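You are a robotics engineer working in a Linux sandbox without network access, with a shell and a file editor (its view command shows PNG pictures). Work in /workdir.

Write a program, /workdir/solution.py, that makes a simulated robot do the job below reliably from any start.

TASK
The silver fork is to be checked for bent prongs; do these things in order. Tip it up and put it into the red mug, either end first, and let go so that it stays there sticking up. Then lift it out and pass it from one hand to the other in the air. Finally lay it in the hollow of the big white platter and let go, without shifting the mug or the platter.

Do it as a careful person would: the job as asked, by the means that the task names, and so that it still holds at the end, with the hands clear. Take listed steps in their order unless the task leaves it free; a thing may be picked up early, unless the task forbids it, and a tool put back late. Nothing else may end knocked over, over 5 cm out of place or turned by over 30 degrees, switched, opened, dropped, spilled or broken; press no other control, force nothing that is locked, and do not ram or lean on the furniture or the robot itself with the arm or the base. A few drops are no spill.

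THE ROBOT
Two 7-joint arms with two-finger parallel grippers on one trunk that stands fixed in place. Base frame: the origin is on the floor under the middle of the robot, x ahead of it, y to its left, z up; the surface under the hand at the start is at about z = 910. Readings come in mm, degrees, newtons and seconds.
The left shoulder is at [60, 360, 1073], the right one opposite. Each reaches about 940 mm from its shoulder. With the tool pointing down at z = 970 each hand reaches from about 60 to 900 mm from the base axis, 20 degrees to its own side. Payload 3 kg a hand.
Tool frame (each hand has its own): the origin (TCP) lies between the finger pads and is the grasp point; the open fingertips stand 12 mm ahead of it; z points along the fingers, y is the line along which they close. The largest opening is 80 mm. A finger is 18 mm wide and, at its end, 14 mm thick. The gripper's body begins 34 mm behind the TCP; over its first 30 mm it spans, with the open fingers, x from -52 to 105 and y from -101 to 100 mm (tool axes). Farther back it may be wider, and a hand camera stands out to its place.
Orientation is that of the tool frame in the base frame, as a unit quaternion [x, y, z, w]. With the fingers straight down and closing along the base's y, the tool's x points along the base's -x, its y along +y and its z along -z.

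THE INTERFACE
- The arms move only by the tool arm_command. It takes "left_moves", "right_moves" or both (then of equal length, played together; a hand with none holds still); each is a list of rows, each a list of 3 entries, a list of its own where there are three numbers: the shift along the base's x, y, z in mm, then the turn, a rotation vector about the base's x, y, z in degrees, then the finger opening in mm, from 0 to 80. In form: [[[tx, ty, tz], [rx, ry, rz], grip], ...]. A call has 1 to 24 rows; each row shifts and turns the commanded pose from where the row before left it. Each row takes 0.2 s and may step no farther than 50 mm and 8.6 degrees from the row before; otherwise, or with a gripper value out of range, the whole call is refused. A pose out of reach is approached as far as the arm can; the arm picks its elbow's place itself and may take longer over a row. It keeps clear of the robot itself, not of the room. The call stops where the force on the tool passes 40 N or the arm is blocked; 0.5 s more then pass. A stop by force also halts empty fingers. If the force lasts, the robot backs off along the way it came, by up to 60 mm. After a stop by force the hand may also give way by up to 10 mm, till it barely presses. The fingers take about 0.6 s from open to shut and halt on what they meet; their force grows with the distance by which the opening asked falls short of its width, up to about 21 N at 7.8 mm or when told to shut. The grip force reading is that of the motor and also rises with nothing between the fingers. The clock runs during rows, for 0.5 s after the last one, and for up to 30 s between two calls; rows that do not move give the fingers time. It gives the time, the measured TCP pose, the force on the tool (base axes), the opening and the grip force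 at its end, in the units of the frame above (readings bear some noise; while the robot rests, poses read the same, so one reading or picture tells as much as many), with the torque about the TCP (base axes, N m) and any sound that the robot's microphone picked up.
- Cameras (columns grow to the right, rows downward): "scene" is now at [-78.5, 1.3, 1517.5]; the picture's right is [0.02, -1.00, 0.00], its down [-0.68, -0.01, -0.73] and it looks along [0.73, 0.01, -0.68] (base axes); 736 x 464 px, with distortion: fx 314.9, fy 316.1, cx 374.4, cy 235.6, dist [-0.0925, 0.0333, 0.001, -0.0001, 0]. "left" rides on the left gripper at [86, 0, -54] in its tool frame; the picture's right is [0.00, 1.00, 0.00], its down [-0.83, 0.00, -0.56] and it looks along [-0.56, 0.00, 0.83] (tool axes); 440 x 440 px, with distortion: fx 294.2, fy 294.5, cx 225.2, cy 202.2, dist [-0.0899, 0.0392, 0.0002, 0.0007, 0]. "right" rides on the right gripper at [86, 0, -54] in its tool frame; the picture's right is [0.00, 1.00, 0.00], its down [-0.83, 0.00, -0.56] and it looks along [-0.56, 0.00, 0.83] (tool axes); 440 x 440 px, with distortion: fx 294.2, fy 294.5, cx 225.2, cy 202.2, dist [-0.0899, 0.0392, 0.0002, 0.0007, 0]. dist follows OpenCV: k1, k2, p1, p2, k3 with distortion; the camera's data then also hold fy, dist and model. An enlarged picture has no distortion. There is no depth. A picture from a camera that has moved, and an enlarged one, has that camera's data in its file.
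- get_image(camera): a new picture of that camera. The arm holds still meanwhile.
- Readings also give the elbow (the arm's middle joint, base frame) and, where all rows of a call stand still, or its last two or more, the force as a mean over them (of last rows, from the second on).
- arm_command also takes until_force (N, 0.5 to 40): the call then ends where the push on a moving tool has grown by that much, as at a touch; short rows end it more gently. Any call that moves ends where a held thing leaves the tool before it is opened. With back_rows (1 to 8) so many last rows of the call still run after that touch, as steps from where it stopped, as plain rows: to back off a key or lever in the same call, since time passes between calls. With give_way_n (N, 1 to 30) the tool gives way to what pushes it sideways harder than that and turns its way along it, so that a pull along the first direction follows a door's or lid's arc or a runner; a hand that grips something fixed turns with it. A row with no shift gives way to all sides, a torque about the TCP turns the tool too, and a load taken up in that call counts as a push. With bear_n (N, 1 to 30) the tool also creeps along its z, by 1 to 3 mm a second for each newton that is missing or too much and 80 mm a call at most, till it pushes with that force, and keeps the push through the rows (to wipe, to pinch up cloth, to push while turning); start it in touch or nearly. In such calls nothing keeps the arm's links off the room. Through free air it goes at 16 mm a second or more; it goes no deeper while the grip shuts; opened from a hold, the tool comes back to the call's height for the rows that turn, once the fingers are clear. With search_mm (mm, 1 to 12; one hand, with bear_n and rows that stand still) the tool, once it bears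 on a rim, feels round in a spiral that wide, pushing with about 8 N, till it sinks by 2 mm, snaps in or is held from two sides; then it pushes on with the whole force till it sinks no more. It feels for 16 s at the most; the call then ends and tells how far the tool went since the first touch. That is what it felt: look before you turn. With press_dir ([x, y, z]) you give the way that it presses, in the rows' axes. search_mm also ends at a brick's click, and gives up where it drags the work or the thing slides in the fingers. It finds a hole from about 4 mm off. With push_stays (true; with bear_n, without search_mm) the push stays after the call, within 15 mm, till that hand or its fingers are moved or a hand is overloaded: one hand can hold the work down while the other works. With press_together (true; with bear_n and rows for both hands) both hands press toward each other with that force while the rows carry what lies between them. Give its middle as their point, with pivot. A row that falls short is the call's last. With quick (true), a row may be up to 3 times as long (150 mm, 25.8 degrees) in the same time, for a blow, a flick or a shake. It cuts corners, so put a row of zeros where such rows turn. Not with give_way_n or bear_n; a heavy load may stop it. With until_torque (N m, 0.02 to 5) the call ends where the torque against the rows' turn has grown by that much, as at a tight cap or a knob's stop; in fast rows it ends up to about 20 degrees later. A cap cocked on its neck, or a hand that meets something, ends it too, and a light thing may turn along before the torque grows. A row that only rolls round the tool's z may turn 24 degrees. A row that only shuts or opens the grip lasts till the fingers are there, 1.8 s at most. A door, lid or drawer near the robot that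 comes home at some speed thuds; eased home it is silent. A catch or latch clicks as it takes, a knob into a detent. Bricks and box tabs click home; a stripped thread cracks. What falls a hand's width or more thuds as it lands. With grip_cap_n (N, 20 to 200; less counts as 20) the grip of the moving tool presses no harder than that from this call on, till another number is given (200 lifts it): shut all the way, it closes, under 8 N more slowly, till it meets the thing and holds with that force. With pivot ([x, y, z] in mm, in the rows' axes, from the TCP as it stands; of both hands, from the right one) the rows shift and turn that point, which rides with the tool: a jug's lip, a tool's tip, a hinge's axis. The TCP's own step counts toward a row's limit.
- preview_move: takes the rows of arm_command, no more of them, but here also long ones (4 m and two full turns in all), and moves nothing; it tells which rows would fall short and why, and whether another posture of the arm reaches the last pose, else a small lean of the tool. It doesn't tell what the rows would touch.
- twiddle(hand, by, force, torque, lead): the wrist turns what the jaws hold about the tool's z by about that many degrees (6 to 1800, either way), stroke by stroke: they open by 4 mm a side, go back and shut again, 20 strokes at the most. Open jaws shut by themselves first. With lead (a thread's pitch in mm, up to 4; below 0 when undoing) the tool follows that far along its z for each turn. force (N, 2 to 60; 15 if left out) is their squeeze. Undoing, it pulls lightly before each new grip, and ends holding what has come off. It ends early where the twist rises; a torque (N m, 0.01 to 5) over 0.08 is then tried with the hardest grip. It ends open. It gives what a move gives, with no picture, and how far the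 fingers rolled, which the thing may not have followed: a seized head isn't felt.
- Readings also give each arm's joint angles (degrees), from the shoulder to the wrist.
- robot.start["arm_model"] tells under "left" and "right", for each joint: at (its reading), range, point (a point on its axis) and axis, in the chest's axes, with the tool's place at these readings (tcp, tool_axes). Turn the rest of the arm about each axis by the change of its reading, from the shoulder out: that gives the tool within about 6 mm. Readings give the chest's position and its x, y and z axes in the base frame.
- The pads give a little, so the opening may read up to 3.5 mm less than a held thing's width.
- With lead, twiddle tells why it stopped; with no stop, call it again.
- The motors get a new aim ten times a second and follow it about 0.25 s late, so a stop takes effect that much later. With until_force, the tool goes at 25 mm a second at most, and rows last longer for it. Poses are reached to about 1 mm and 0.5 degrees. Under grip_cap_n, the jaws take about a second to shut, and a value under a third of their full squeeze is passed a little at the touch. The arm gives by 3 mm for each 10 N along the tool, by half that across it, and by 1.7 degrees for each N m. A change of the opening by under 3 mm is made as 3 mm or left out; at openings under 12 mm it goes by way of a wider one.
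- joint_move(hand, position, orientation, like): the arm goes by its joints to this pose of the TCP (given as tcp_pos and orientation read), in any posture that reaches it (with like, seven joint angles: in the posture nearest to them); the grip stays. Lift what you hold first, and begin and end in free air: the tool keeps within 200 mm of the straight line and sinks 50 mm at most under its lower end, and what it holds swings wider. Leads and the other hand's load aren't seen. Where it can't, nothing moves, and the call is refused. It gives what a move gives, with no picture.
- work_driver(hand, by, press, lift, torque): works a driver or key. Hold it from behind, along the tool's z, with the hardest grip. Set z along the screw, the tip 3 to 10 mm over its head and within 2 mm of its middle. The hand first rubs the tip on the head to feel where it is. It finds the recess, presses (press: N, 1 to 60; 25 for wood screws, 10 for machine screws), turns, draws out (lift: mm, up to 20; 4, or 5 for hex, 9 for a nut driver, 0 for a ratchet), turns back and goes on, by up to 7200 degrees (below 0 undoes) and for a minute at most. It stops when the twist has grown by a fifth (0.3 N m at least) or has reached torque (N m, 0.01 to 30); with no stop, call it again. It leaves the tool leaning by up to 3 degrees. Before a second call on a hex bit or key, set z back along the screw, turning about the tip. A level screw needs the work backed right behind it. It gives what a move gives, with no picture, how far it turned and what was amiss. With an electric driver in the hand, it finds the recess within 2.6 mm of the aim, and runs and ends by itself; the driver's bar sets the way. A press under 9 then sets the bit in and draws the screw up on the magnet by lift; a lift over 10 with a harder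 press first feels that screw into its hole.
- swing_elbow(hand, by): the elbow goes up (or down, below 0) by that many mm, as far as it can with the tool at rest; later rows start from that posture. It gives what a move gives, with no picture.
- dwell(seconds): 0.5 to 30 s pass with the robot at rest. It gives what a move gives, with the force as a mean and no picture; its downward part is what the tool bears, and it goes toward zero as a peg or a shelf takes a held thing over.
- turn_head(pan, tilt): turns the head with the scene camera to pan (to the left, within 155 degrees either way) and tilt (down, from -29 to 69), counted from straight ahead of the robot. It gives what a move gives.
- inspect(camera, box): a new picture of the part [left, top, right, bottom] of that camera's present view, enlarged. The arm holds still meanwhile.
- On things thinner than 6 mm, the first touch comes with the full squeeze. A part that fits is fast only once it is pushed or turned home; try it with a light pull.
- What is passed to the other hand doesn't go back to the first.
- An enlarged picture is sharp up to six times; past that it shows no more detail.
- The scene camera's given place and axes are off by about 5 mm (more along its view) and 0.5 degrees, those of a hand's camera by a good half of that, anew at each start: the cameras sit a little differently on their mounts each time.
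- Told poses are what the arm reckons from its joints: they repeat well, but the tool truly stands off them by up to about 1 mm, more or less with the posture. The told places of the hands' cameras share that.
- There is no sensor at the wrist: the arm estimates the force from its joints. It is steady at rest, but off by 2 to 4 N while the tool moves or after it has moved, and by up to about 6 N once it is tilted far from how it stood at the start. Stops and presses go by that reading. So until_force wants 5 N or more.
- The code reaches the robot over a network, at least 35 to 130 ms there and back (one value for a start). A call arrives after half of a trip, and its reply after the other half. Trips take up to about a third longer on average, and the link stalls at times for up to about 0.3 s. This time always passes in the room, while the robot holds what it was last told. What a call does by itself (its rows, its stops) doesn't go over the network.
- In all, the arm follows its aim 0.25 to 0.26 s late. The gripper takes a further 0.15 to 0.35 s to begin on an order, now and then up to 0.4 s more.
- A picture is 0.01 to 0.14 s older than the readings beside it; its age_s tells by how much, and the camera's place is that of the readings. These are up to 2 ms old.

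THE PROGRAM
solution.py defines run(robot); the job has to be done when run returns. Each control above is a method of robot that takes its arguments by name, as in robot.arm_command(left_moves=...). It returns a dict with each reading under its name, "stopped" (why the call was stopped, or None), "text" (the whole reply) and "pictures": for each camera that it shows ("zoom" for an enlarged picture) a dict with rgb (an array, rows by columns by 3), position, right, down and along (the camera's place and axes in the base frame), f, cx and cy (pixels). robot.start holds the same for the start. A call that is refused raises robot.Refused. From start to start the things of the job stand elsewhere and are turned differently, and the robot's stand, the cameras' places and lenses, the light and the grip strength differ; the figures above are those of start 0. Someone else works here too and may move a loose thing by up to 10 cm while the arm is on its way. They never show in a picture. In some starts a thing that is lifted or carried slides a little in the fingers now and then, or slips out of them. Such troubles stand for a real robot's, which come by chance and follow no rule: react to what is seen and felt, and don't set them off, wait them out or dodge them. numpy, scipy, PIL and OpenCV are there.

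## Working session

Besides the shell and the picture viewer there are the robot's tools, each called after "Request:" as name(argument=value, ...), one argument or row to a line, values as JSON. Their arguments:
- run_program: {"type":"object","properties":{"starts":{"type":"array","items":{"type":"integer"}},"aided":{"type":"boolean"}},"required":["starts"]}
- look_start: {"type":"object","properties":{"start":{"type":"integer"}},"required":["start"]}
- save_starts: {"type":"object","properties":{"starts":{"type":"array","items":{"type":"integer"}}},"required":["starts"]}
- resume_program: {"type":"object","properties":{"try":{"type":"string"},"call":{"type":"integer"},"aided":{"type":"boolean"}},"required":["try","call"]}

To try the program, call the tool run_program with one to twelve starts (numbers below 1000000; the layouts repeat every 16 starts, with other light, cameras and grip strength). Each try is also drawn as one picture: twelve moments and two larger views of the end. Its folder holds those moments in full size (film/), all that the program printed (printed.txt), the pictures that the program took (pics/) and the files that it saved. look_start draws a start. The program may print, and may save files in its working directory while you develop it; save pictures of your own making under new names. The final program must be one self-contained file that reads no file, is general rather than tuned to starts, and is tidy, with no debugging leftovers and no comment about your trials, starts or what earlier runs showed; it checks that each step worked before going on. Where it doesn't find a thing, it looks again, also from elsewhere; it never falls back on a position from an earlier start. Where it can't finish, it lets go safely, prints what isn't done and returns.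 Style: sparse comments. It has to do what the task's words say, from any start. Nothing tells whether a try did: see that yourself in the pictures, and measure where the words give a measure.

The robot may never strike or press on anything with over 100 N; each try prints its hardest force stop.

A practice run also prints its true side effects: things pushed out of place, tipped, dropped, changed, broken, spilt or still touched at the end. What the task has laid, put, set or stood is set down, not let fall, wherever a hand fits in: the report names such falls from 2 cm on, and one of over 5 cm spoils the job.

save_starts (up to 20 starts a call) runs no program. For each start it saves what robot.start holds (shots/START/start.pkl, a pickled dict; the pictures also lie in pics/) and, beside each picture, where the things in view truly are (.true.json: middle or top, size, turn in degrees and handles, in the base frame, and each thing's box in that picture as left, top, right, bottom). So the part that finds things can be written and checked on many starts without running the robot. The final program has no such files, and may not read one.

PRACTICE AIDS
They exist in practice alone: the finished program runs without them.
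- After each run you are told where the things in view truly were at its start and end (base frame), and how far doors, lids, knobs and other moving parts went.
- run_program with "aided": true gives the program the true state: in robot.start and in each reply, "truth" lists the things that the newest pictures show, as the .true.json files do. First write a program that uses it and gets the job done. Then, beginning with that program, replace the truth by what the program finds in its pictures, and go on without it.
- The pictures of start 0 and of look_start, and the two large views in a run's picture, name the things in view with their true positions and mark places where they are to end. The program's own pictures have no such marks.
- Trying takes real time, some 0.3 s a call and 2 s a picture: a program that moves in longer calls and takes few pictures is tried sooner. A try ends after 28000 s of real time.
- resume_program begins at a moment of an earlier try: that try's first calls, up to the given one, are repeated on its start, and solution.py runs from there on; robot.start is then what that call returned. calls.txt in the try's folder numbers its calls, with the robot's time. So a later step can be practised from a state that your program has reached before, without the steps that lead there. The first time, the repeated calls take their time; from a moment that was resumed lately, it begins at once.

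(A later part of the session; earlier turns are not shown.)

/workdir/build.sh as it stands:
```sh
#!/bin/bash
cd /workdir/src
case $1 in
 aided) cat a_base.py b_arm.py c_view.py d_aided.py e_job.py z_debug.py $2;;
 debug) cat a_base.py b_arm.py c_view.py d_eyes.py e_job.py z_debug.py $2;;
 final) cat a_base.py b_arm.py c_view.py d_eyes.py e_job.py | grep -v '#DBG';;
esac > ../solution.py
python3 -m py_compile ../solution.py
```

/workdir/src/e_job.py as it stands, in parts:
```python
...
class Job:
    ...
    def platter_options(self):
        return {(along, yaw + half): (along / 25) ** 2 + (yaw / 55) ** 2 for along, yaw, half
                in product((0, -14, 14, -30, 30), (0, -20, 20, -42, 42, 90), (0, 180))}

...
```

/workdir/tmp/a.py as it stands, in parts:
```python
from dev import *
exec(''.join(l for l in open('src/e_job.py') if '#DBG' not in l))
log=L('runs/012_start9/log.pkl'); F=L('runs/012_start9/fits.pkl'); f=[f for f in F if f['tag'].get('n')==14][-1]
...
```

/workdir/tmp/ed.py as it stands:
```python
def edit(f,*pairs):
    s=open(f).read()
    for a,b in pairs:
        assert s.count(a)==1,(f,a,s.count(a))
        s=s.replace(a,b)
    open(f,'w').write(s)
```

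View /workdir/tmp/v.png

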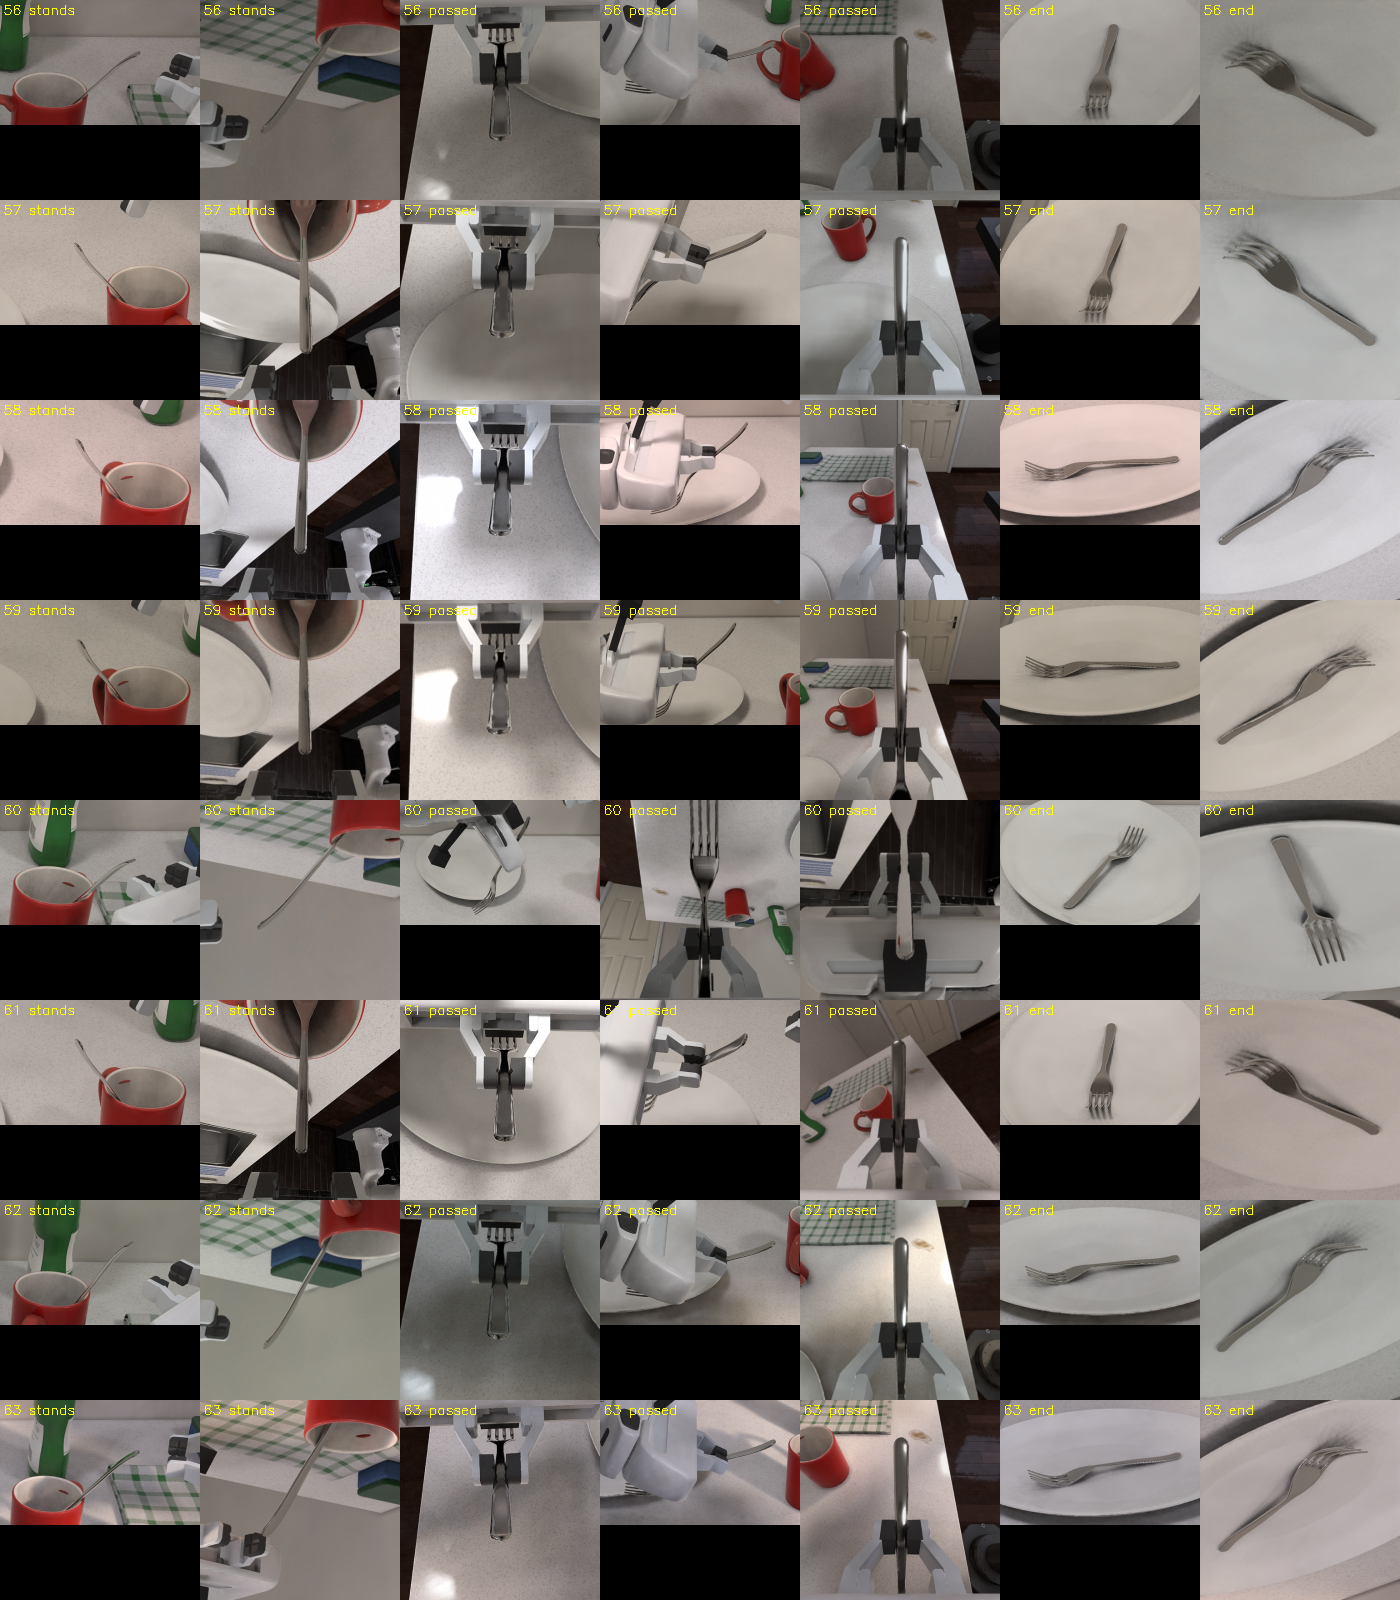

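View /workdir/runs/023_start59/film.png

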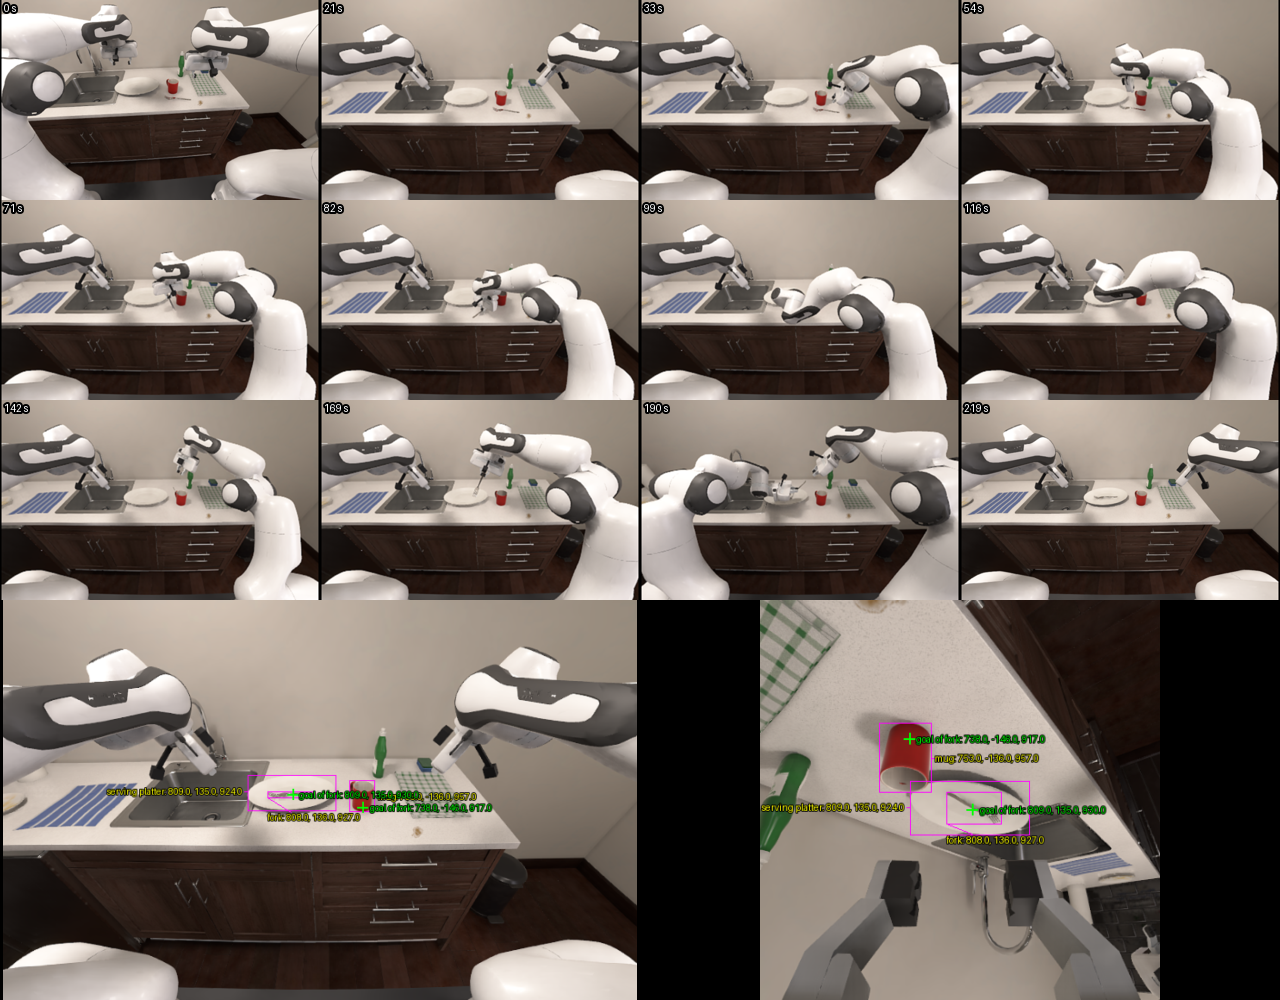

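```bash
cd /workdir && ./py - <<'E'
from tmp.ed import edit
edit('src/e_job.py',('(yaw / 55) ** 2','abs(yaw / 35) ** 3'))
E
./build.sh final; awk 'length>100' solution.py; diff solution.py tmp/solution_022.py; ./py fake.py 0 1 12 14 15 | cut -c1-220
```

```text
1339c1339
<         return {(along, yaw + half): (along / 25) ** 2 + abs(yaw / 35) ** 3 for along, yaw, half
---
>         return {(along, yaw + half): (along / 25) ** 2 + (yaw / 55) ** 2 for along, yaw, half
12 OK 16  r:pick 0.22[-42,55,180,0] r:stand 7.34[210,0,24] r:lift 3.92[-72,-20,0] r:hold 3.24[34,10,90,0,0] l:take 3.44[-24,52,180] l:lay 1.78[-14,-20]
1 OK 16  r:pick 0.17[-42,55,180,0] r:stand 7.04[210,0,24] r:lift 3.2[-72,-20,0] r:hold 2.89[34,10,90,0,0] l:take 3.02[-24,52,180] l:lay 1.34[14,180]
14 OK 15  r:pick 0.85[-42,65,180,0] r:stand 4.32[225,0,12] r:lift 2.3[-72,0,180] r:hold 2.35[43,10,90,0,0] l:take 2.09[-24,128,0] l:lay 0.66[0,200]
15 OK 17  r:pick 0.08[-42,55,180,0] r:stand 3.72[255,0,12] r:lift 1.8[-72,0,180] r:hold 2.09[43,10,90,0,0] l:take 1.73[-24,128,0] l:lay 0.96[0,20]
```

Request:
run_program(
  starts=[1004,1009,1006,1007,1008,1010,1011,1012],
)

```text
start 1004: the program ran to its end; ended at 160 s after 148 calls; force stops 0; side effects: none; picture: runs/024_start1004/film.png
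truly, at the start (base frame, mm): fork middle [638.0, -255.0, 921.0], turned -9.0 degrees; mug top [838.0, -245.0, 917.0], turned -39.0 degrees; serving platter middle [959.0, 93.0, 924.0], turned 19.0 degrees
truly, at the end (base frame, mm): fork middle [943.0, 89.0, 928.0], turned -1.0 degrees; mug top [838.0, -245.0, 917.0], turned -39.0 degrees; serving platter middle [959.0, 93.0, 924.0], turned 19.0 degrees; mug middle [852.0, -256.0, 957.0], turned -39.0 degrees
truly, parts that move: top sink unit drawer slides from 0 (shut) to 475 (open) mm: 0 at the start, 0 to 0 on the way, 0 at the end; second sink unit drawer slides from 0 (shut) to 475 (open) mm: 0 at the start, 0 to 0 on the way, 0 at the end; third sink unit drawer slides from 0 (shut) to 475 (open) mm: 0 at the start, 0 to 0 on the way, 0 at the end; tap lever turns from 0 (shut) to 40 (open) degrees: 0 at the start, 0 to 0 on the way, 0 at the end; tap spout turns from 0 (shut) to 60 (open) degrees: 0 at the start, 0 to 0 on the way, 0 at the end

start 1009: the program ran to its end; ended at 190 s after 172 calls; force stops 0; side effects: none; picture: runs/024_start1009/film.png
truly, at the start (base frame, mm): fork middle [622.0, -107.0, 921.0], turned 104.0 degrees; mug top [824.0, -162.0, 917.0], turned 112.0 degrees; serving platter middle [964.0, 137.0, 924.0], turned -170.0 degrees; mug middle [817.0, -145.0, 957.0], turned 112.0 degrees
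truly, at the end (base frame, mm): fork middle [962.0, 136.0, 927.0], turned 10.0 degrees; mug top [824.0, -162.0, 917.0], turned 112.0 degrees; serving platter middle [964.0, 137.0, 924.0], turned -170.0 degrees; mug middle [817.0, -145.0, 957.0], turned 112.0 degrees
truly, parts that move: top sink unit drawer slides from 0 (shut) to 475 (open) mm: 0 at the start, 0 to 0 on the way, 0 at the end; second sink unit drawer slides from 0 (shut) to 475 (open) mm: 0 at the start, 0 to 0 on the way, 0 at the end
Trying again: the fork slipped out of the right hand.

start 1006: the program ran to its end; ended at 252 s after 241 calls; force stops 0; side effects: none; picture: runs/024_start1006/film.png
truly, at the start (base frame, mm): fork middle [683.0, -96.0, 921.0], turned -93.0 degrees; mug top [896.0, -177.0, 917.0], turned 151.0 degrees; serving platter middle [848.0, 144.0, 924.0], turned -90.0 degrees
truly, at the end (base frame, mm): fork middle [847.0, 145.0, 927.0], turned 110.0 degrees; mug top [896.0, -177.0, 917.0], turned 151.0 degrees; serving platter middle [848.0, 144.0, 924.0], turned -90.0 degrees
truly, parts that move: top sink unit drawer slides from 0 (shut) to 475 (open) mm: 0 at the start, 0 to 0 on the way, 0 at the end; second sink unit drawer slides from 0 (shut) to 475 (open) mm: 0 at the start, 0 to 0 on the way, 0 at the end
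Trying again: the fork slipped out of the right hand.
Trying again: the fork slipped out of the right hand.

start 1007: the program ran to its end; ended at 154 s after 132 calls; force stops 0; side effects: none; picture: runs/024_start1007/film.png
truly, at the start (base frame, mm): fork middle [581.0, -293.0, 921.0], turned 130.0 degrees; mug top [784.0, -166.0, 917.0], turned -40.0 degrees; serving platter middle [877.0, 167.0, 924.0], turned 93.0 degrees; tea towel middle [828.0, -393.0, 913.0], its own corners [[661.0, -279.0, 911.0], [663.0, -284.0, 913.0], [670.0, -283.0, 914.0], [674.0, -283.0, 916.0]], 27% lying open; mug middle [798.0, -177.0, 957.0], turned -40.0 degrees
truly, at the end (base frame, mm): fork middle [876.0, 167.0, 927.0], turned 112.0 degrees; mug top [784.0, -166.0, 917.0], turned -40.0 degrees; serving platter middle [877.0, 167.0, 924.0], turned 93.0 degrees; mug middle [798.0, -177.0, 957.0], turned -40.0 degrees
truly, parts that move: top sink unit drawer slides from 0 (shut) to 475 (open) mm: 0 at the start, 0 to 0 on the way, 0 at the end; second sink unit drawer slides from 0 (shut) to 475 (open) mm: 0 at the start, 0 to 0 on the way, 0 at the end; tap lever turns from 0 (shut) to 40 (open) degrees: 0 at the start, 0 to 0 on the way, 0 at the end

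start 1008: the program ran to its end; ended at 210 s after 186 calls; force stops 0; side effects: none; picture: runs/024_start1008/film.png
truly, at the start (base frame, mm): fork middle [866.0, -143.0, 921.0], turned -8.0 degrees; mug top [735.0, -7.0, 917.0], turned -61.0 degrees; serving platter middle [820.0, 186.0, 924.0], turned 0.0 degrees; mug middle [744.0, -23.0, 957.0], turned -61.0 degrees; tea towel middle [828.0, -443.0, 913.0], its own corners [[661.0, -329.0, 911.0], [663.0, -334.0, 913.0], [670.0, -333.0, 914.0], [674.0, -333.0, 916.0]], 27% lying open
truly, at the end (base frame, mm): fork middle [818.0, 185.0, 927.0], turned -1.0 degrees; mug top [735.0, -7.0, 917.0], turned -61.0 degrees; serving platter middle [820.0, 186.0, 924.0], turned 0.0 degrees
truly, parts that move: top sink unit drawer slides from 0 (shut) to 475 (open) mm: 0 at the start, 0 to 0 on the way, 0 at the end; second sink unit drawer slides from 0 (shut) to 475 (open) mm: 0 at the start, 0 to 0 on the way, 0 at the end; tap spout turns from 0 (shut) to 60 (open) degrees: 0 at the start, 0 to 0 on the way, 0 at the end; tap lever turns from 0 (shut) to 40 (open) degrees: 0 at the start, 0 to 0 on the way, 0 at the end

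start 1010: the program ran to its end; ended at 279 s after 244 calls; force stops 0; side effects: none; picture: runs/024_start1010/film.png
truly, at the start (base frame, mm): fork middle [552.0, 21.0, 921.0], turned 84.0 degrees; mug top [756.0, -249.0, 917.0], turned 53.0 degrees; serving platter middle [820.0, 177.0, 924.0], turned 0.0 degrees; mug middle [767.0, -235.0, 957.0], turned 53.0 degrees
truly, at the end (base frame, mm): fork middle [820.0, 177.0, 927.0], turned 0.0 degrees; mug top [756.0, -249.0, 917.0], turned 53.0 degrees; serving platter middle [820.0, 177.0, 924.0], turned 0.0 degrees; mug middle [767.0, -235.0, 957.0], turned 53.0 degrees
truly, parts that move: top sink unit drawer slides from 0 (shut) to 475 (open) mm: 0 at the start, 0 to 0 on the way, 0 at the end; second sink unit drawer slides from 0 (shut) to 475 (open) mm: 0 at the start, 0 to 0 on the way, 0 at the end; tap lever turns from 0 (shut) to 40 (open) degrees: 0 at the start, 0 to 0 on the way, 0 at the end
Trying again: the fork is out of sight.
Trying again: the fork slipped out of the right hand.

start 1011: the program ran to its end; ended at 221 s after 172 calls; force stops 0; side effects: none; picture: runs/024_start1011/film.png
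truly, at the start (base frame, mm): fork middle [712.0, -149.0, 921.0], turned -93.0 degrees; mug top [952.0, -97.0, 917.0], turned 104.0 degrees; serving platter middle [742.0, 151.0, 924.0], turned 176.0 degrees; tea towel middle [878.0, -393.0, 913.0], its own corners [[711.0, -279.0, 911.0], [713.0, -284.0, 913.0], [720.0, -283.0, 914.0], [724.0, -283.0, 916.0]], 27% lying open
truly, at the end (base frame, mm): fork middle [743.0, 151.0, 927.0], turned 174.0 degrees; mug top [952.0, -97.0, 917.0], turned 104.0 degrees; serving platter middle [742.0, 151.0, 924.0], turned 176.0 degrees
truly, parts that move: top sink unit drawer slides from 0 (shut) to 475 (open) mm: 0 at the start, 0 to 0 on the way, 0 at the end; second sink unit drawer slides from 0 (shut) to 475 (open) mm: 0 at the start, 0 to 0 on the way, 0 at the end

start 1012: the program ran to its end; ended at 242 s after 211 calls; force stops 0; side effects: none; picture: runs/024_start1012/film.png
truly, at the start (base frame, mm): fork middle [629.0, -174.0, 921.0], turned 123.0 degrees; mug top [888.0, -175.0, 917.0], turned -48.0 degrees; serving platter middle [948.0, 225.0, 924.0], turned -1.0 degrees; mug middle [900.0, -188.0, 957.0], turned -48.0 degrees; tea towel middle [878.0, -393.0, 913.0], its own corners [[711.0, -279.0, 911.0], [713.0, -284.0, 913.0], [720.0, -283.0, 914.0], [724.0, -283.0, 916.0]], 27% lying open; top sink unit drawer middle [824.0, -252.0, 786.0], slid to 0.0 (shut 0.0, open 475.0)
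truly, at the end (base frame, mm): fork middle [934.0, 223.0, 927.0], turned 179.0 degrees; mug top [888.0, -175.0, 917.0], turned -48.0 degrees; serving platter middle [948.0, 225.0, 924.0], turned -1.0 degrees
truly, parts that move: top sink unit drawer slides from 0 (shut) to 475 (open) mm: 0 at the start, 0 to 0 on the way, 0 at the end; second sink unit drawer slides from 0 (shut) to 475 (open) mm: 0 at the start, 0 to 0 on the way, 0 at the end; tap spout turns from 0 (shut) to 60 (open) degrees: 0 at the start, 0 to 0 on the way, 0 at the end; tap lever turns from 0 (shut) to 40 (open) degrees: 0 at the start, 0 to 0 on the way, 0 at the end
Trying again: the fork slipped out of the right hand.
Trying again: the fork slipped out of the right hand.
```

```bash
cd /workdir && cp solution.py tmp/solution_024.py; sed -i 's/^H=200/H=150/' proof.py; ./py proof.py 024_start{1004,1006,1007,1008,1009,1010,1011,1012}
```

```text
024_start1004 jjjtgggiiiiiiiiiiiiiiajiiiiaiiiiiiiiiiiajiiiiaiiiiaaaaaiijjjjjiiiiaiiiiaaiaadiiijjjiiiiaiiiiaaaiiijjjiiiajiiiaiiiaaaaaiiijjjiiiiiaiiiiaaaaajjiiiiii
024_start1006 jjtgggiiiiiiiiiiiiiiajiiiiaiiiiiiiiiiiiiiiajiiiiaggiiiiiaaaaaajjtgggiiiiiiiiiiiiiiiajjiiiiaggiiiiiaaaaaajjtgggiiiiiiiiiiiiiiiajjiiiiaggiiiiiaaaaaiiijjjjiiiiaiiiiaaiaadiiijjjjiiiiaiiiiaaaiiijjjiiiajjiiiaiiiaaaaaiiijjjiiiiiiaiiiiiaaaaajjiiiiii
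024_start1007 jjtgggiiiiiiiiiiiiiiajjiiiiaiiiiaaaaaiiijjjjiiiiaiiiiaaiaadiiijjiiiiaiiiiaaaiiijjjiiiajjiiiaiiiaaaaaiiijjjiiiiiiaiiiiiaaaaajjjiiiiii
024_start1008 jjtgggiiiiiiiiiiiiiiajjiiiiaiiiiiiiiiiiajiiiiaiiiiaaaaaiiijjjjiiiaiiiaaiaadiiiiiiiiiiiiggiiiiiiiiiiiiiijjjtgggiiiiiiiiijiiiiaiiiiaaaiiijjjiiiajiiiaiiiaaaaaiiijjiiiiiiaiiiiiaaaaajjiiiiii
024_start1009 jjtgggiiiiiiiiiiiiiiajjiiiiaiiiiaaaaaajjtgggiiiiiiiiiiiiiiiajjiiiiaiiiiaaaaaiiijjjjiiiiaiiiiaaiaadiiijjjjjiiiiaiiiiaaaiiijjjiiiajiiiaiiiaaaaaiiijjjjiiiiiaiiiiaaaaajjiiiiii
024_start1010 jjtgggiiiiiiiiiiiiiiajjiiiiaiiiiiiiiiiiiiiiiiiiiiiiiggiiiiiiiiiiiiiiajjtgggiiiiiiiiiiiiiiiiiijiiiiaiiiiaaaaaiiijjtgggiiiiiiiiiiiiiiiajiiiiaiiiiaaaaaiiiiiijjjjjiiiiaiiiiaaiaadiiijjjiiiiaiiiiaaaiiijiiiajiiiaiiiaaaaaiiijjjiiiiiiaiiiiiaaaaajjiiiiii
024_start1011 jjtgggiiiiiiiiiiiiiiajjiiiiaiiiiiiiiiiiiiiiiiiiiiiggiiiiiiiiiiiiiiiiaaaaaiiijjjiiiiaiiiiaaiaadiiijjjjiiiiaiiiiaaaiiijjjiiiajjiiiaiiiaaaaaiiijjjjjjjiiiiiiaiiiiiaaaaajjiiiiii
024_start1012 jjtgggiiiiiiiiiiiiiiajjiiiiaiiiiaaaaaajjtgggiiiiiiiiiiiiiiiajjiiiiaiiiiaaaaaajjtgggiiiiiiiiiiiiiiiajjiiiiaiiiiaaaaaiiijjjjiiiiaiiiiaaiaadiiijjiiiiaiiiiaaaiiijjjiiiajjiiiaiiiaaaaaiiijjjjjjjiiiiiaiiiiaaaaajjiiiiii
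```

View /workdir/tmp/v.png

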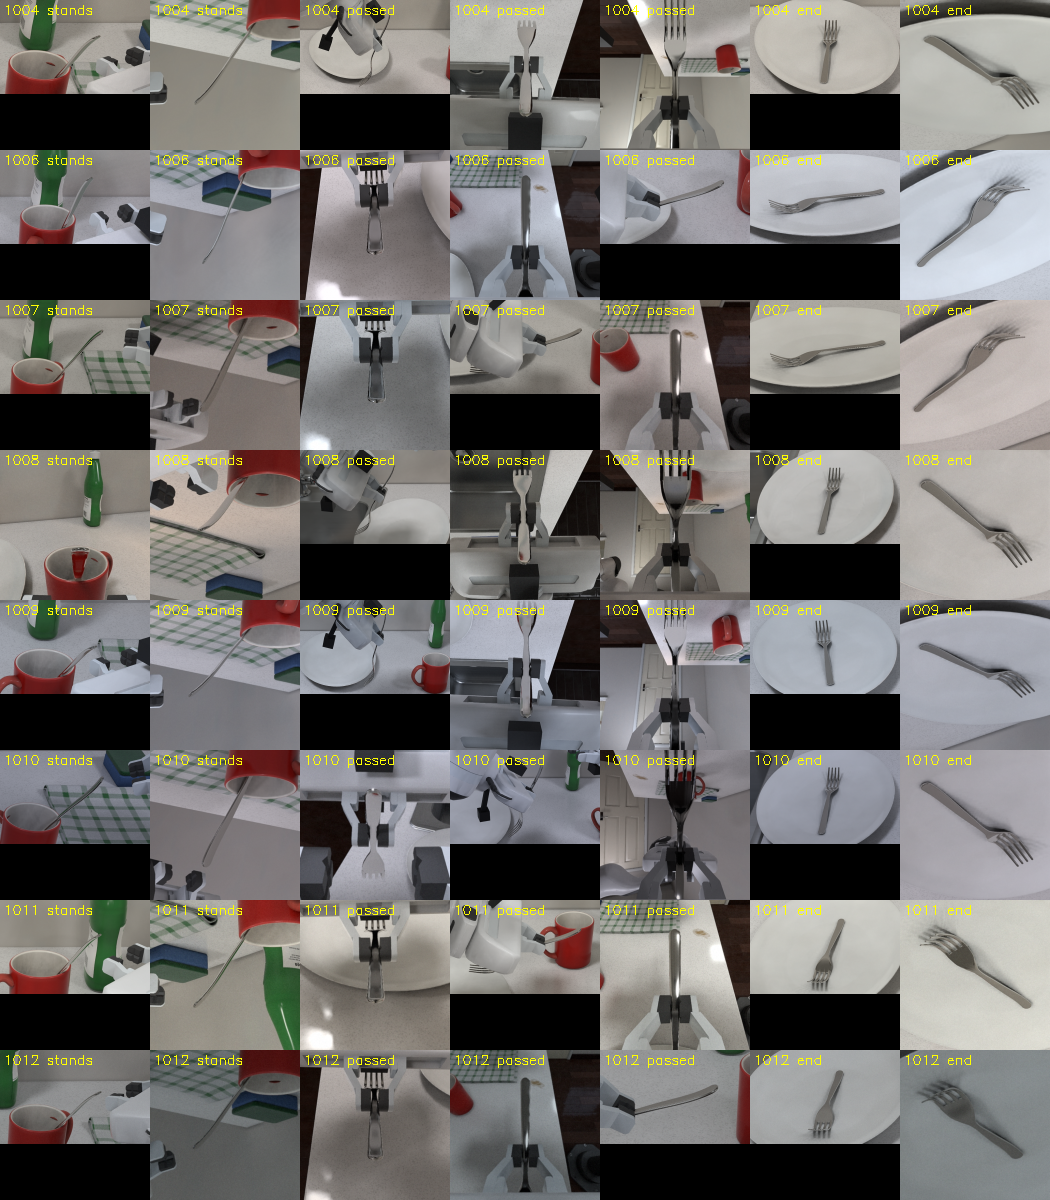

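```bash
cd /workdir && cmp solution.py tmp/solution_024.py && echo same && wc -l solution.py && ./py tmp/lint.py
```

```text
same
1602 solution.py
once: []
Counter({100: 7})
```

Request:
run_program(
  starts=[1013,1014,1015,1016,1017,1018,1019,1021],
  aided=false,
)

```text
start 1013: the program ran to its end; ended at 144 s after 130 calls; force stops 0; side effects: none; picture: runs/025_start1013/film.png
truly, at the start (base frame, mm): fork middle [629.0, -304.0, 921.0], turned 152.0 degrees; mug top [896.0, -231.0, 917.0], turned -40.0 degrees; serving platter middle [710.0, 72.0, 924.0], turned 148.0 degrees
truly, at the end (base frame, mm): fork middle [711.0, 72.0, 927.0], turned 148.0 degrees; mug top [896.0, -231.0, 917.0], turned -40.0 degrees; serving platter middle [710.0, 72.0, 924.0], turned 148.0 degrees
truly, parts that move: top sink unit drawer slides from 0 (shut) to 475 (open) mm: 0 at the start, 0 to 0 on the way, 0 at the end; second sink unit drawer slides from 0 (shut) to 475 (open) mm: 0 at the start, 0 to 0 on the way, 0 at the end; third sink unit drawer slides from 0 (shut) to 475 (open) mm: 0 at the start, 0 to 0 on the way, 0 at the end

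start 1014: the program ran to its end; ended at 154 s after 131 calls; force stops 0; side effects: none; picture: runs/025_start1014/film.png
truly, at the start (base frame, mm): fork middle [503.0, -214.0, 921.0], turned 84.0 degrees; mug top [783.0, -213.0, 917.0], turned -86.0 degrees; serving platter middle [757.0, 45.0, 924.0], turned -100.0 degrees; tea towel middle [778.0, -493.0, 913.0], its own corners [[611.0, -379.0, 911.0], [613.0, -384.0, 913.0], [620.0, -383.0, 914.0], [624.0, -383.0, 916.0]], 27% lying open; mug middle [784.0, -231.0, 957.0], turned -86.0 degrees
truly, at the end (base frame, mm): fork middle [757.0, 45.0, 927.0], turned 80.0 degrees; mug top [783.0, -213.0, 917.0], turned -86.0 degrees; serving platter middle [757.0, 45.0, 924.0], turned -100.0 degrees; mug middle [784.0, -231.0, 957.0], turned -86.0 degrees
truly, parts that move: top sink unit drawer slides from 0 (shut) to 475 (open) mm: 0 at the start, 0 to 0 on the way, 0 at the end; second sink unit drawer slides from 0 (shut) to 475 (open) mm: 0 at the start, 0 to 0 on the way, 0 at the end

start 1015: the program ran to its end; ended at 293 s after 263 calls; force stops 0; side effects: none; picture: runs/025_start1015/film.png
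truly, at the start (base frame, mm): fork middle [633.0, -89.0, 921.0], turned -165.0 degrees; mug top [814.0, -161.0, 917.0], turned -113.0 degrees; serving platter middle [710.0, 181.0, 924.0], turned 3.0 degrees; mug middle [807.0, -177.0, 957.0], turned -113.0 degrees; tea towel middle [828.0, -393.0, 913.0], its own corners [[661.0, -279.0, 911.0], [663.0, -284.0, 913.0], [670.0, -283.0, 914.0], [674.0, -283.0, 916.0]], 27% lying open
truly, at the end (base frame, mm): fork middle [711.0, 180.0, 927.0], turned -178.0 degrees; mug top [814.0, -161.0, 917.0], turned -113.0 degrees; serving platter middle [710.0, 181.0, 924.0], turned 3.0 degrees; mug middle [807.0, -177.0, 957.0], turned -113.0 degrees
truly, parts that move: top sink unit drawer slides from 0 (shut) to 475 (open) mm: 0 at the start, 0 to 0 on the way, 0 at the end; second sink unit drawer slides from 0 (shut) to 475 (open) mm: 0 at the start, 0 to 0 on the way, 0 at the end
Trying again: the fork slipped out of the right hand.
Trying again: the fork slipped out of the right hand.

start 1016: the program ran to its end; ended at 159 s after 134 calls; force stops 0; side effects: none; picture: runs/025_start1016/film.png
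truly, at the start (base frame, mm): fork middle [813.0, -12.0, 921.0], turned -4.0 degrees; mug top [832.0, -159.0, 917.0], turned 88.0 degrees; serving platter middle [807.0, 157.0, 924.0], turned 0.0 degrees; mug middle [833.0, -141.0, 957.0], turned 88.0 degrees
truly, at the end (base frame, mm): fork middle [808.0, 155.0, 927.0], turned -179.0 degrees; mug top [832.0, -159.0, 917.0], turned 88.0 degrees; serving platter middle [807.0, 157.0, 924.0], turned 0.0 degrees
truly, parts that move: top sink unit drawer slides from 0 (shut) to 475 (open) mm: 0 at the start, 0 to 0 on the way, 0 at the end; second sink unit drawer slides from 0 (shut) to 475 (open) mm: 0 at the start, 0 to 0 on the way, 0 at the end

start 1017: the program ran to its end; ended at 152 s after 131 calls; force stops 0; side effects: none; picture: runs/025_start1017/film.png
truly, at the start (base frame, mm): fork middle [545.0, -169.0, 921.0], turned -87.0 degrees; mug top [719.0, -68.0, 917.0], turned -145.0 degrees; serving platter middle [689.0, 173.0, 924.0], turned 176.0 degrees; mug middle [704.0, -78.0, 957.0], turned -145.0 degrees; tea towel middle [778.0, -443.0, 913.0], its own corners [[611.0, -329.0, 911.0], [613.0, -334.0, 913.0], [620.0, -333.0, 914.0], [624.0, -333.0, 916.0]], 27% lying open
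truly, at the end (base frame, mm): fork middle [690.0, 173.0, 927.0], turned 177.0 degrees; mug top [719.0, -68.0, 917.0], turned -145.0 degrees; serving platter middle [689.0, 173.0, 924.0], turned 176.0 degrees; mug middle [704.0, -78.0, 957.0], turned -145.0 degrees; tea towel middle [778.0, -443.0, 913.0], its own corners [[611.0, -329.0, 911.0], [613.0, -334.0, 913.0], [620.0, -333.0, 914.0], [624.0, -333.0, 916.0]], 27% lying open
truly, parts that move: top sink unit drawer slides from 0 (shut) to 475 (open) mm: 0 at the start, 0 to 0 on the way, 0 at the end; second sink unit drawer slides from 0 (shut) to 475 (open) mm: 0 at the start, 0 to 0 on the way, 0 at the end; tap lever turns from 0 (shut) to 40 (open) degrees: 0 at the start, 0 to 0 on the way, 0 at the end

start 1018: the program ran to its end; ended at 207 s after 198 calls; force stops 0; side effects: none; picture: runs/025_start1018/film.png
truly, at the start (base frame, mm): fork middle [580.0, -84.0, 921.0], turned -83.0 degrees; mug top [687.0, -178.0, 917.0], turned 20.0 degrees; serving platter middle [830.0, 123.0, 924.0], turned -77.0 degrees; mug middle [704.0, -172.0, 957.0], turned 20.0 degrees
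truly, at the end (base frame, mm): fork middle [831.0, 124.0, 927.0], turned -79.0 degrees; mug top [687.0, -178.0, 917.0], turned 20.0 degrees; serving platter middle [830.0, 123.0, 924.0], turned -77.0 degrees; mug middle [704.0, -172.0, 957.0], turned 20.0 degrees
truly, parts that move: top sink unit drawer slides from 0 (shut) to 475 (open) mm: 0 at the start, 0 to 0 on the way, 0 at the end; second sink unit drawer slides from 0 (shut) to 475 (open) mm: 0 at the start, 0 to 0 on the way, 0 at the end; tap lever turns from 0 (shut) to 40 (open) degrees: 0 at the start, 0 to 0 on the way, 0 at the end
Trying again: the fork slipped out of the right hand.

start 1019: the program ran to its end; ended at 195 s after 171 calls; force stops 0; side effects: none; picture: runs/025_start1019/film.png
truly, at the start (base frame, mm): fork middle [641.0, -171.0, 921.0], turned 81.0 degrees; mug top [738.0, -146.0, 917.0], turned 34.0 degrees; serving platter middle [809.0, 135.0, 924.0], turned 96.0 degrees; mug middle [753.0, -136.0, 957.0], turned 34.0 degrees
truly, at the end (base frame, mm): fork middle [808.0, 136.0, 927.0], turned -85.0 degrees; mug top [738.0, -146.0, 917.0], turned 34.0 degrees; serving platter middle [809.0, 135.0, 924.0], turned 95.0 degrees; mug middle [753.0, -136.0, 957.0], turned 34.0 degrees
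truly, parts that move: top sink unit drawer slides from 0 (shut) to 475 (open) mm: 0 at the start, 0 to 0 on the way, 0 at the end; second sink unit drawer slides from 0 (shut) to 475 (open) mm: 0 at the start, 0 to 0 on the way, 0 at the end; tap lever turns from 0 (shut) to 40 (open) degrees: 0 at the start, 0 to 0 on the way, 0 at the end
Trying again: the fork slipped out of the right hand.

start 1021: the program ran to its end; ended at 147 s after 133 calls; force stops 0; side effects: none; picture: runs/025_start1021/film.png
truly, at the start (base frame, mm): fork middle [620.0, -185.0, 921.0], turned 103.0 degrees; mug top [753.0, -166.0, 917.0], turned 23.0 degrees; serving platter middle [782.0, 90.0, 924.0], turned 0.0 degrees; mug middle [769.0, -159.0, 957.0], turned 23.0 degrees; tea towel middle [878.0, -443.0, 913.0], its own corners [[711.0, -329.0, 911.0], [713.0, -334.0, 913.0], [720.0, -333.0, 914.0], [724.0, -333.0, 916.0]], 27% lying open
truly, at the end (base frame, mm): fork middle [782.0, 90.0, 927.0], turned 0.0 degrees; mug top [753.0, -166.0, 917.0], turned 23.0 degrees; serving platter middle [782.0, 90.0, 924.0], turned 0.0 degrees; mug middle [769.0, -159.0, 957.0], turned 23.0 degrees
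truly, parts that move: top sink unit drawer slides from 0 (shut) to 475 (open) mm: 0 at the start, 0 to 0 on the way, 0 at the end; second sink unit drawer slides from 0 (shut) to 475 (open) mm: 0 at the start, 0 to 0 on the way, 0 at the end
```

```bash
cd /workdir && cmp solution.py tmp/solution_024.py && echo same && ./py proof.py 025_start1013 025_start1014 025_start1015 025_start1016 025_start1017 025_start1018 025_start1019 025_start1021; for d in runs/025_*; do echo "== $d"; cat $d/printed.txt; done
```

```text
same
025_start1013 jjjtgggiiiiiiiiiiiiiiajjiiiiaiiiiaaaaaiiijjjiiiiaiiiiaaiaadiiijjjiiiiaiiiiaaaiiijjjiiiajiiiaiiiaaaaaiiijjjiiiiiiaiiiiiaaaaajiiiiii
025_start1014 jjjtgggiiiiiiiiiiiiiiajjiiiiaiiiiaaaaaiiijjjjiiiiaiiiiaaiaadiiijjjiiiiaiiiiaaaiiijjjiiiajiiiaiiiaaaaaiiijjjiiiiiiaiiiiiaaaaajiiiiii
025_start1015 jjtgggiiiiiiiiiiiiiiajiiiiaggiiiiiiiiiiiiiajiiiiaiiiiaaaaaajtgggiiiiiiiiiiiiiiiajiiiiaiiiiaaaaaajtgggiiiiiiiiiiiiiiiajiiiiaiiiiaaaaaiiijiiiaiiiaaaaajiiiiaggiiiiiaaaaaiiijjjjiiiiaiiiiaaiaadiiijjiiiiaiiiiaaaiiijjjiiiajjiiiaiiiaaaaaiiijjjjjjjiiiiiiaiiiiiaaaaajiiiiii
025_start1016 jjtgggiiiiiiiiiiiiiiajiiiiaggiiiiaaaaaiijjjjiiiiaiiiiaaiaadiiijjjiiiiaiiiiaaaiiijjjiiiajjiiiaiiiaaaaaiiijjjjjjjiiiiiaiiiiaaaaajjiiiiii
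025_start1017 jjtgggiiiiiiiiiiiiiiajiiiiaiiiiaaaaaiiijjjiiiiaiiiiaaiaadiiijjjiiiiaiiiiaaaiiijiiiajjiiiaiiiaaaaaiiijjjjjjjiiiiiiaiiiiiaaaaajiiiiii
025_start1018 jjtgggiiiiiiiiiiiiiiajiiiiaggiiiiiiiiiiajiiiiaiggiiiiiiiaaaaaajtgggiiiiiiiiiiiiiiiajiiiiaiggiiiiiiiaaaaaiiijjjiiiiaiiiiaaiaadiiijjjjiiaiiaaaiijjjjjiiiajjiiiaiiiaaaaaiiijjjjjiiiiiiaiiiiiiaaaaajiiiiii
025_start1019 jjtgggiiiiiiiiiiiiiiajjiiiiaiiiiaaaaaajjtgggiiiiiiiiiiiiiiiajjiiiiaiiiiaaaaaiiijjjiiiiaiiiiaaiaadiiijjjjiiiiaiiiiaaaiiijjiiiajjiiiaiiiaaaaaiiijjjjjiiiiiiaiiiiiaaaaajiiiiii
025_start1021 jjtgggiiiiiiiiiiiiiiajjiiiiaiiiiaaaaaiiijjjjiiiiaiiiiaaiaadiiijjjiiiiaiiiiaaaiiijjjjiiiajiiiaiiiaaaaaiiijjjjiiiiiiaiiiiiaaaaajjiiiiii
== runs/025_start1013
== runs/025_start1014
== runs/025_start1015
Trying again: the fork slipped out of the right hand.
Trying again: the fork slipped out of the right hand.
== runs/025_start1016
== runs/025_start1017
== runs/025_start1018
Trying again: the fork slipped out of the right hand.
== runs/025_start1019
Trying again: the fork slipped out of the right hand.
== runs/025_start1021
```

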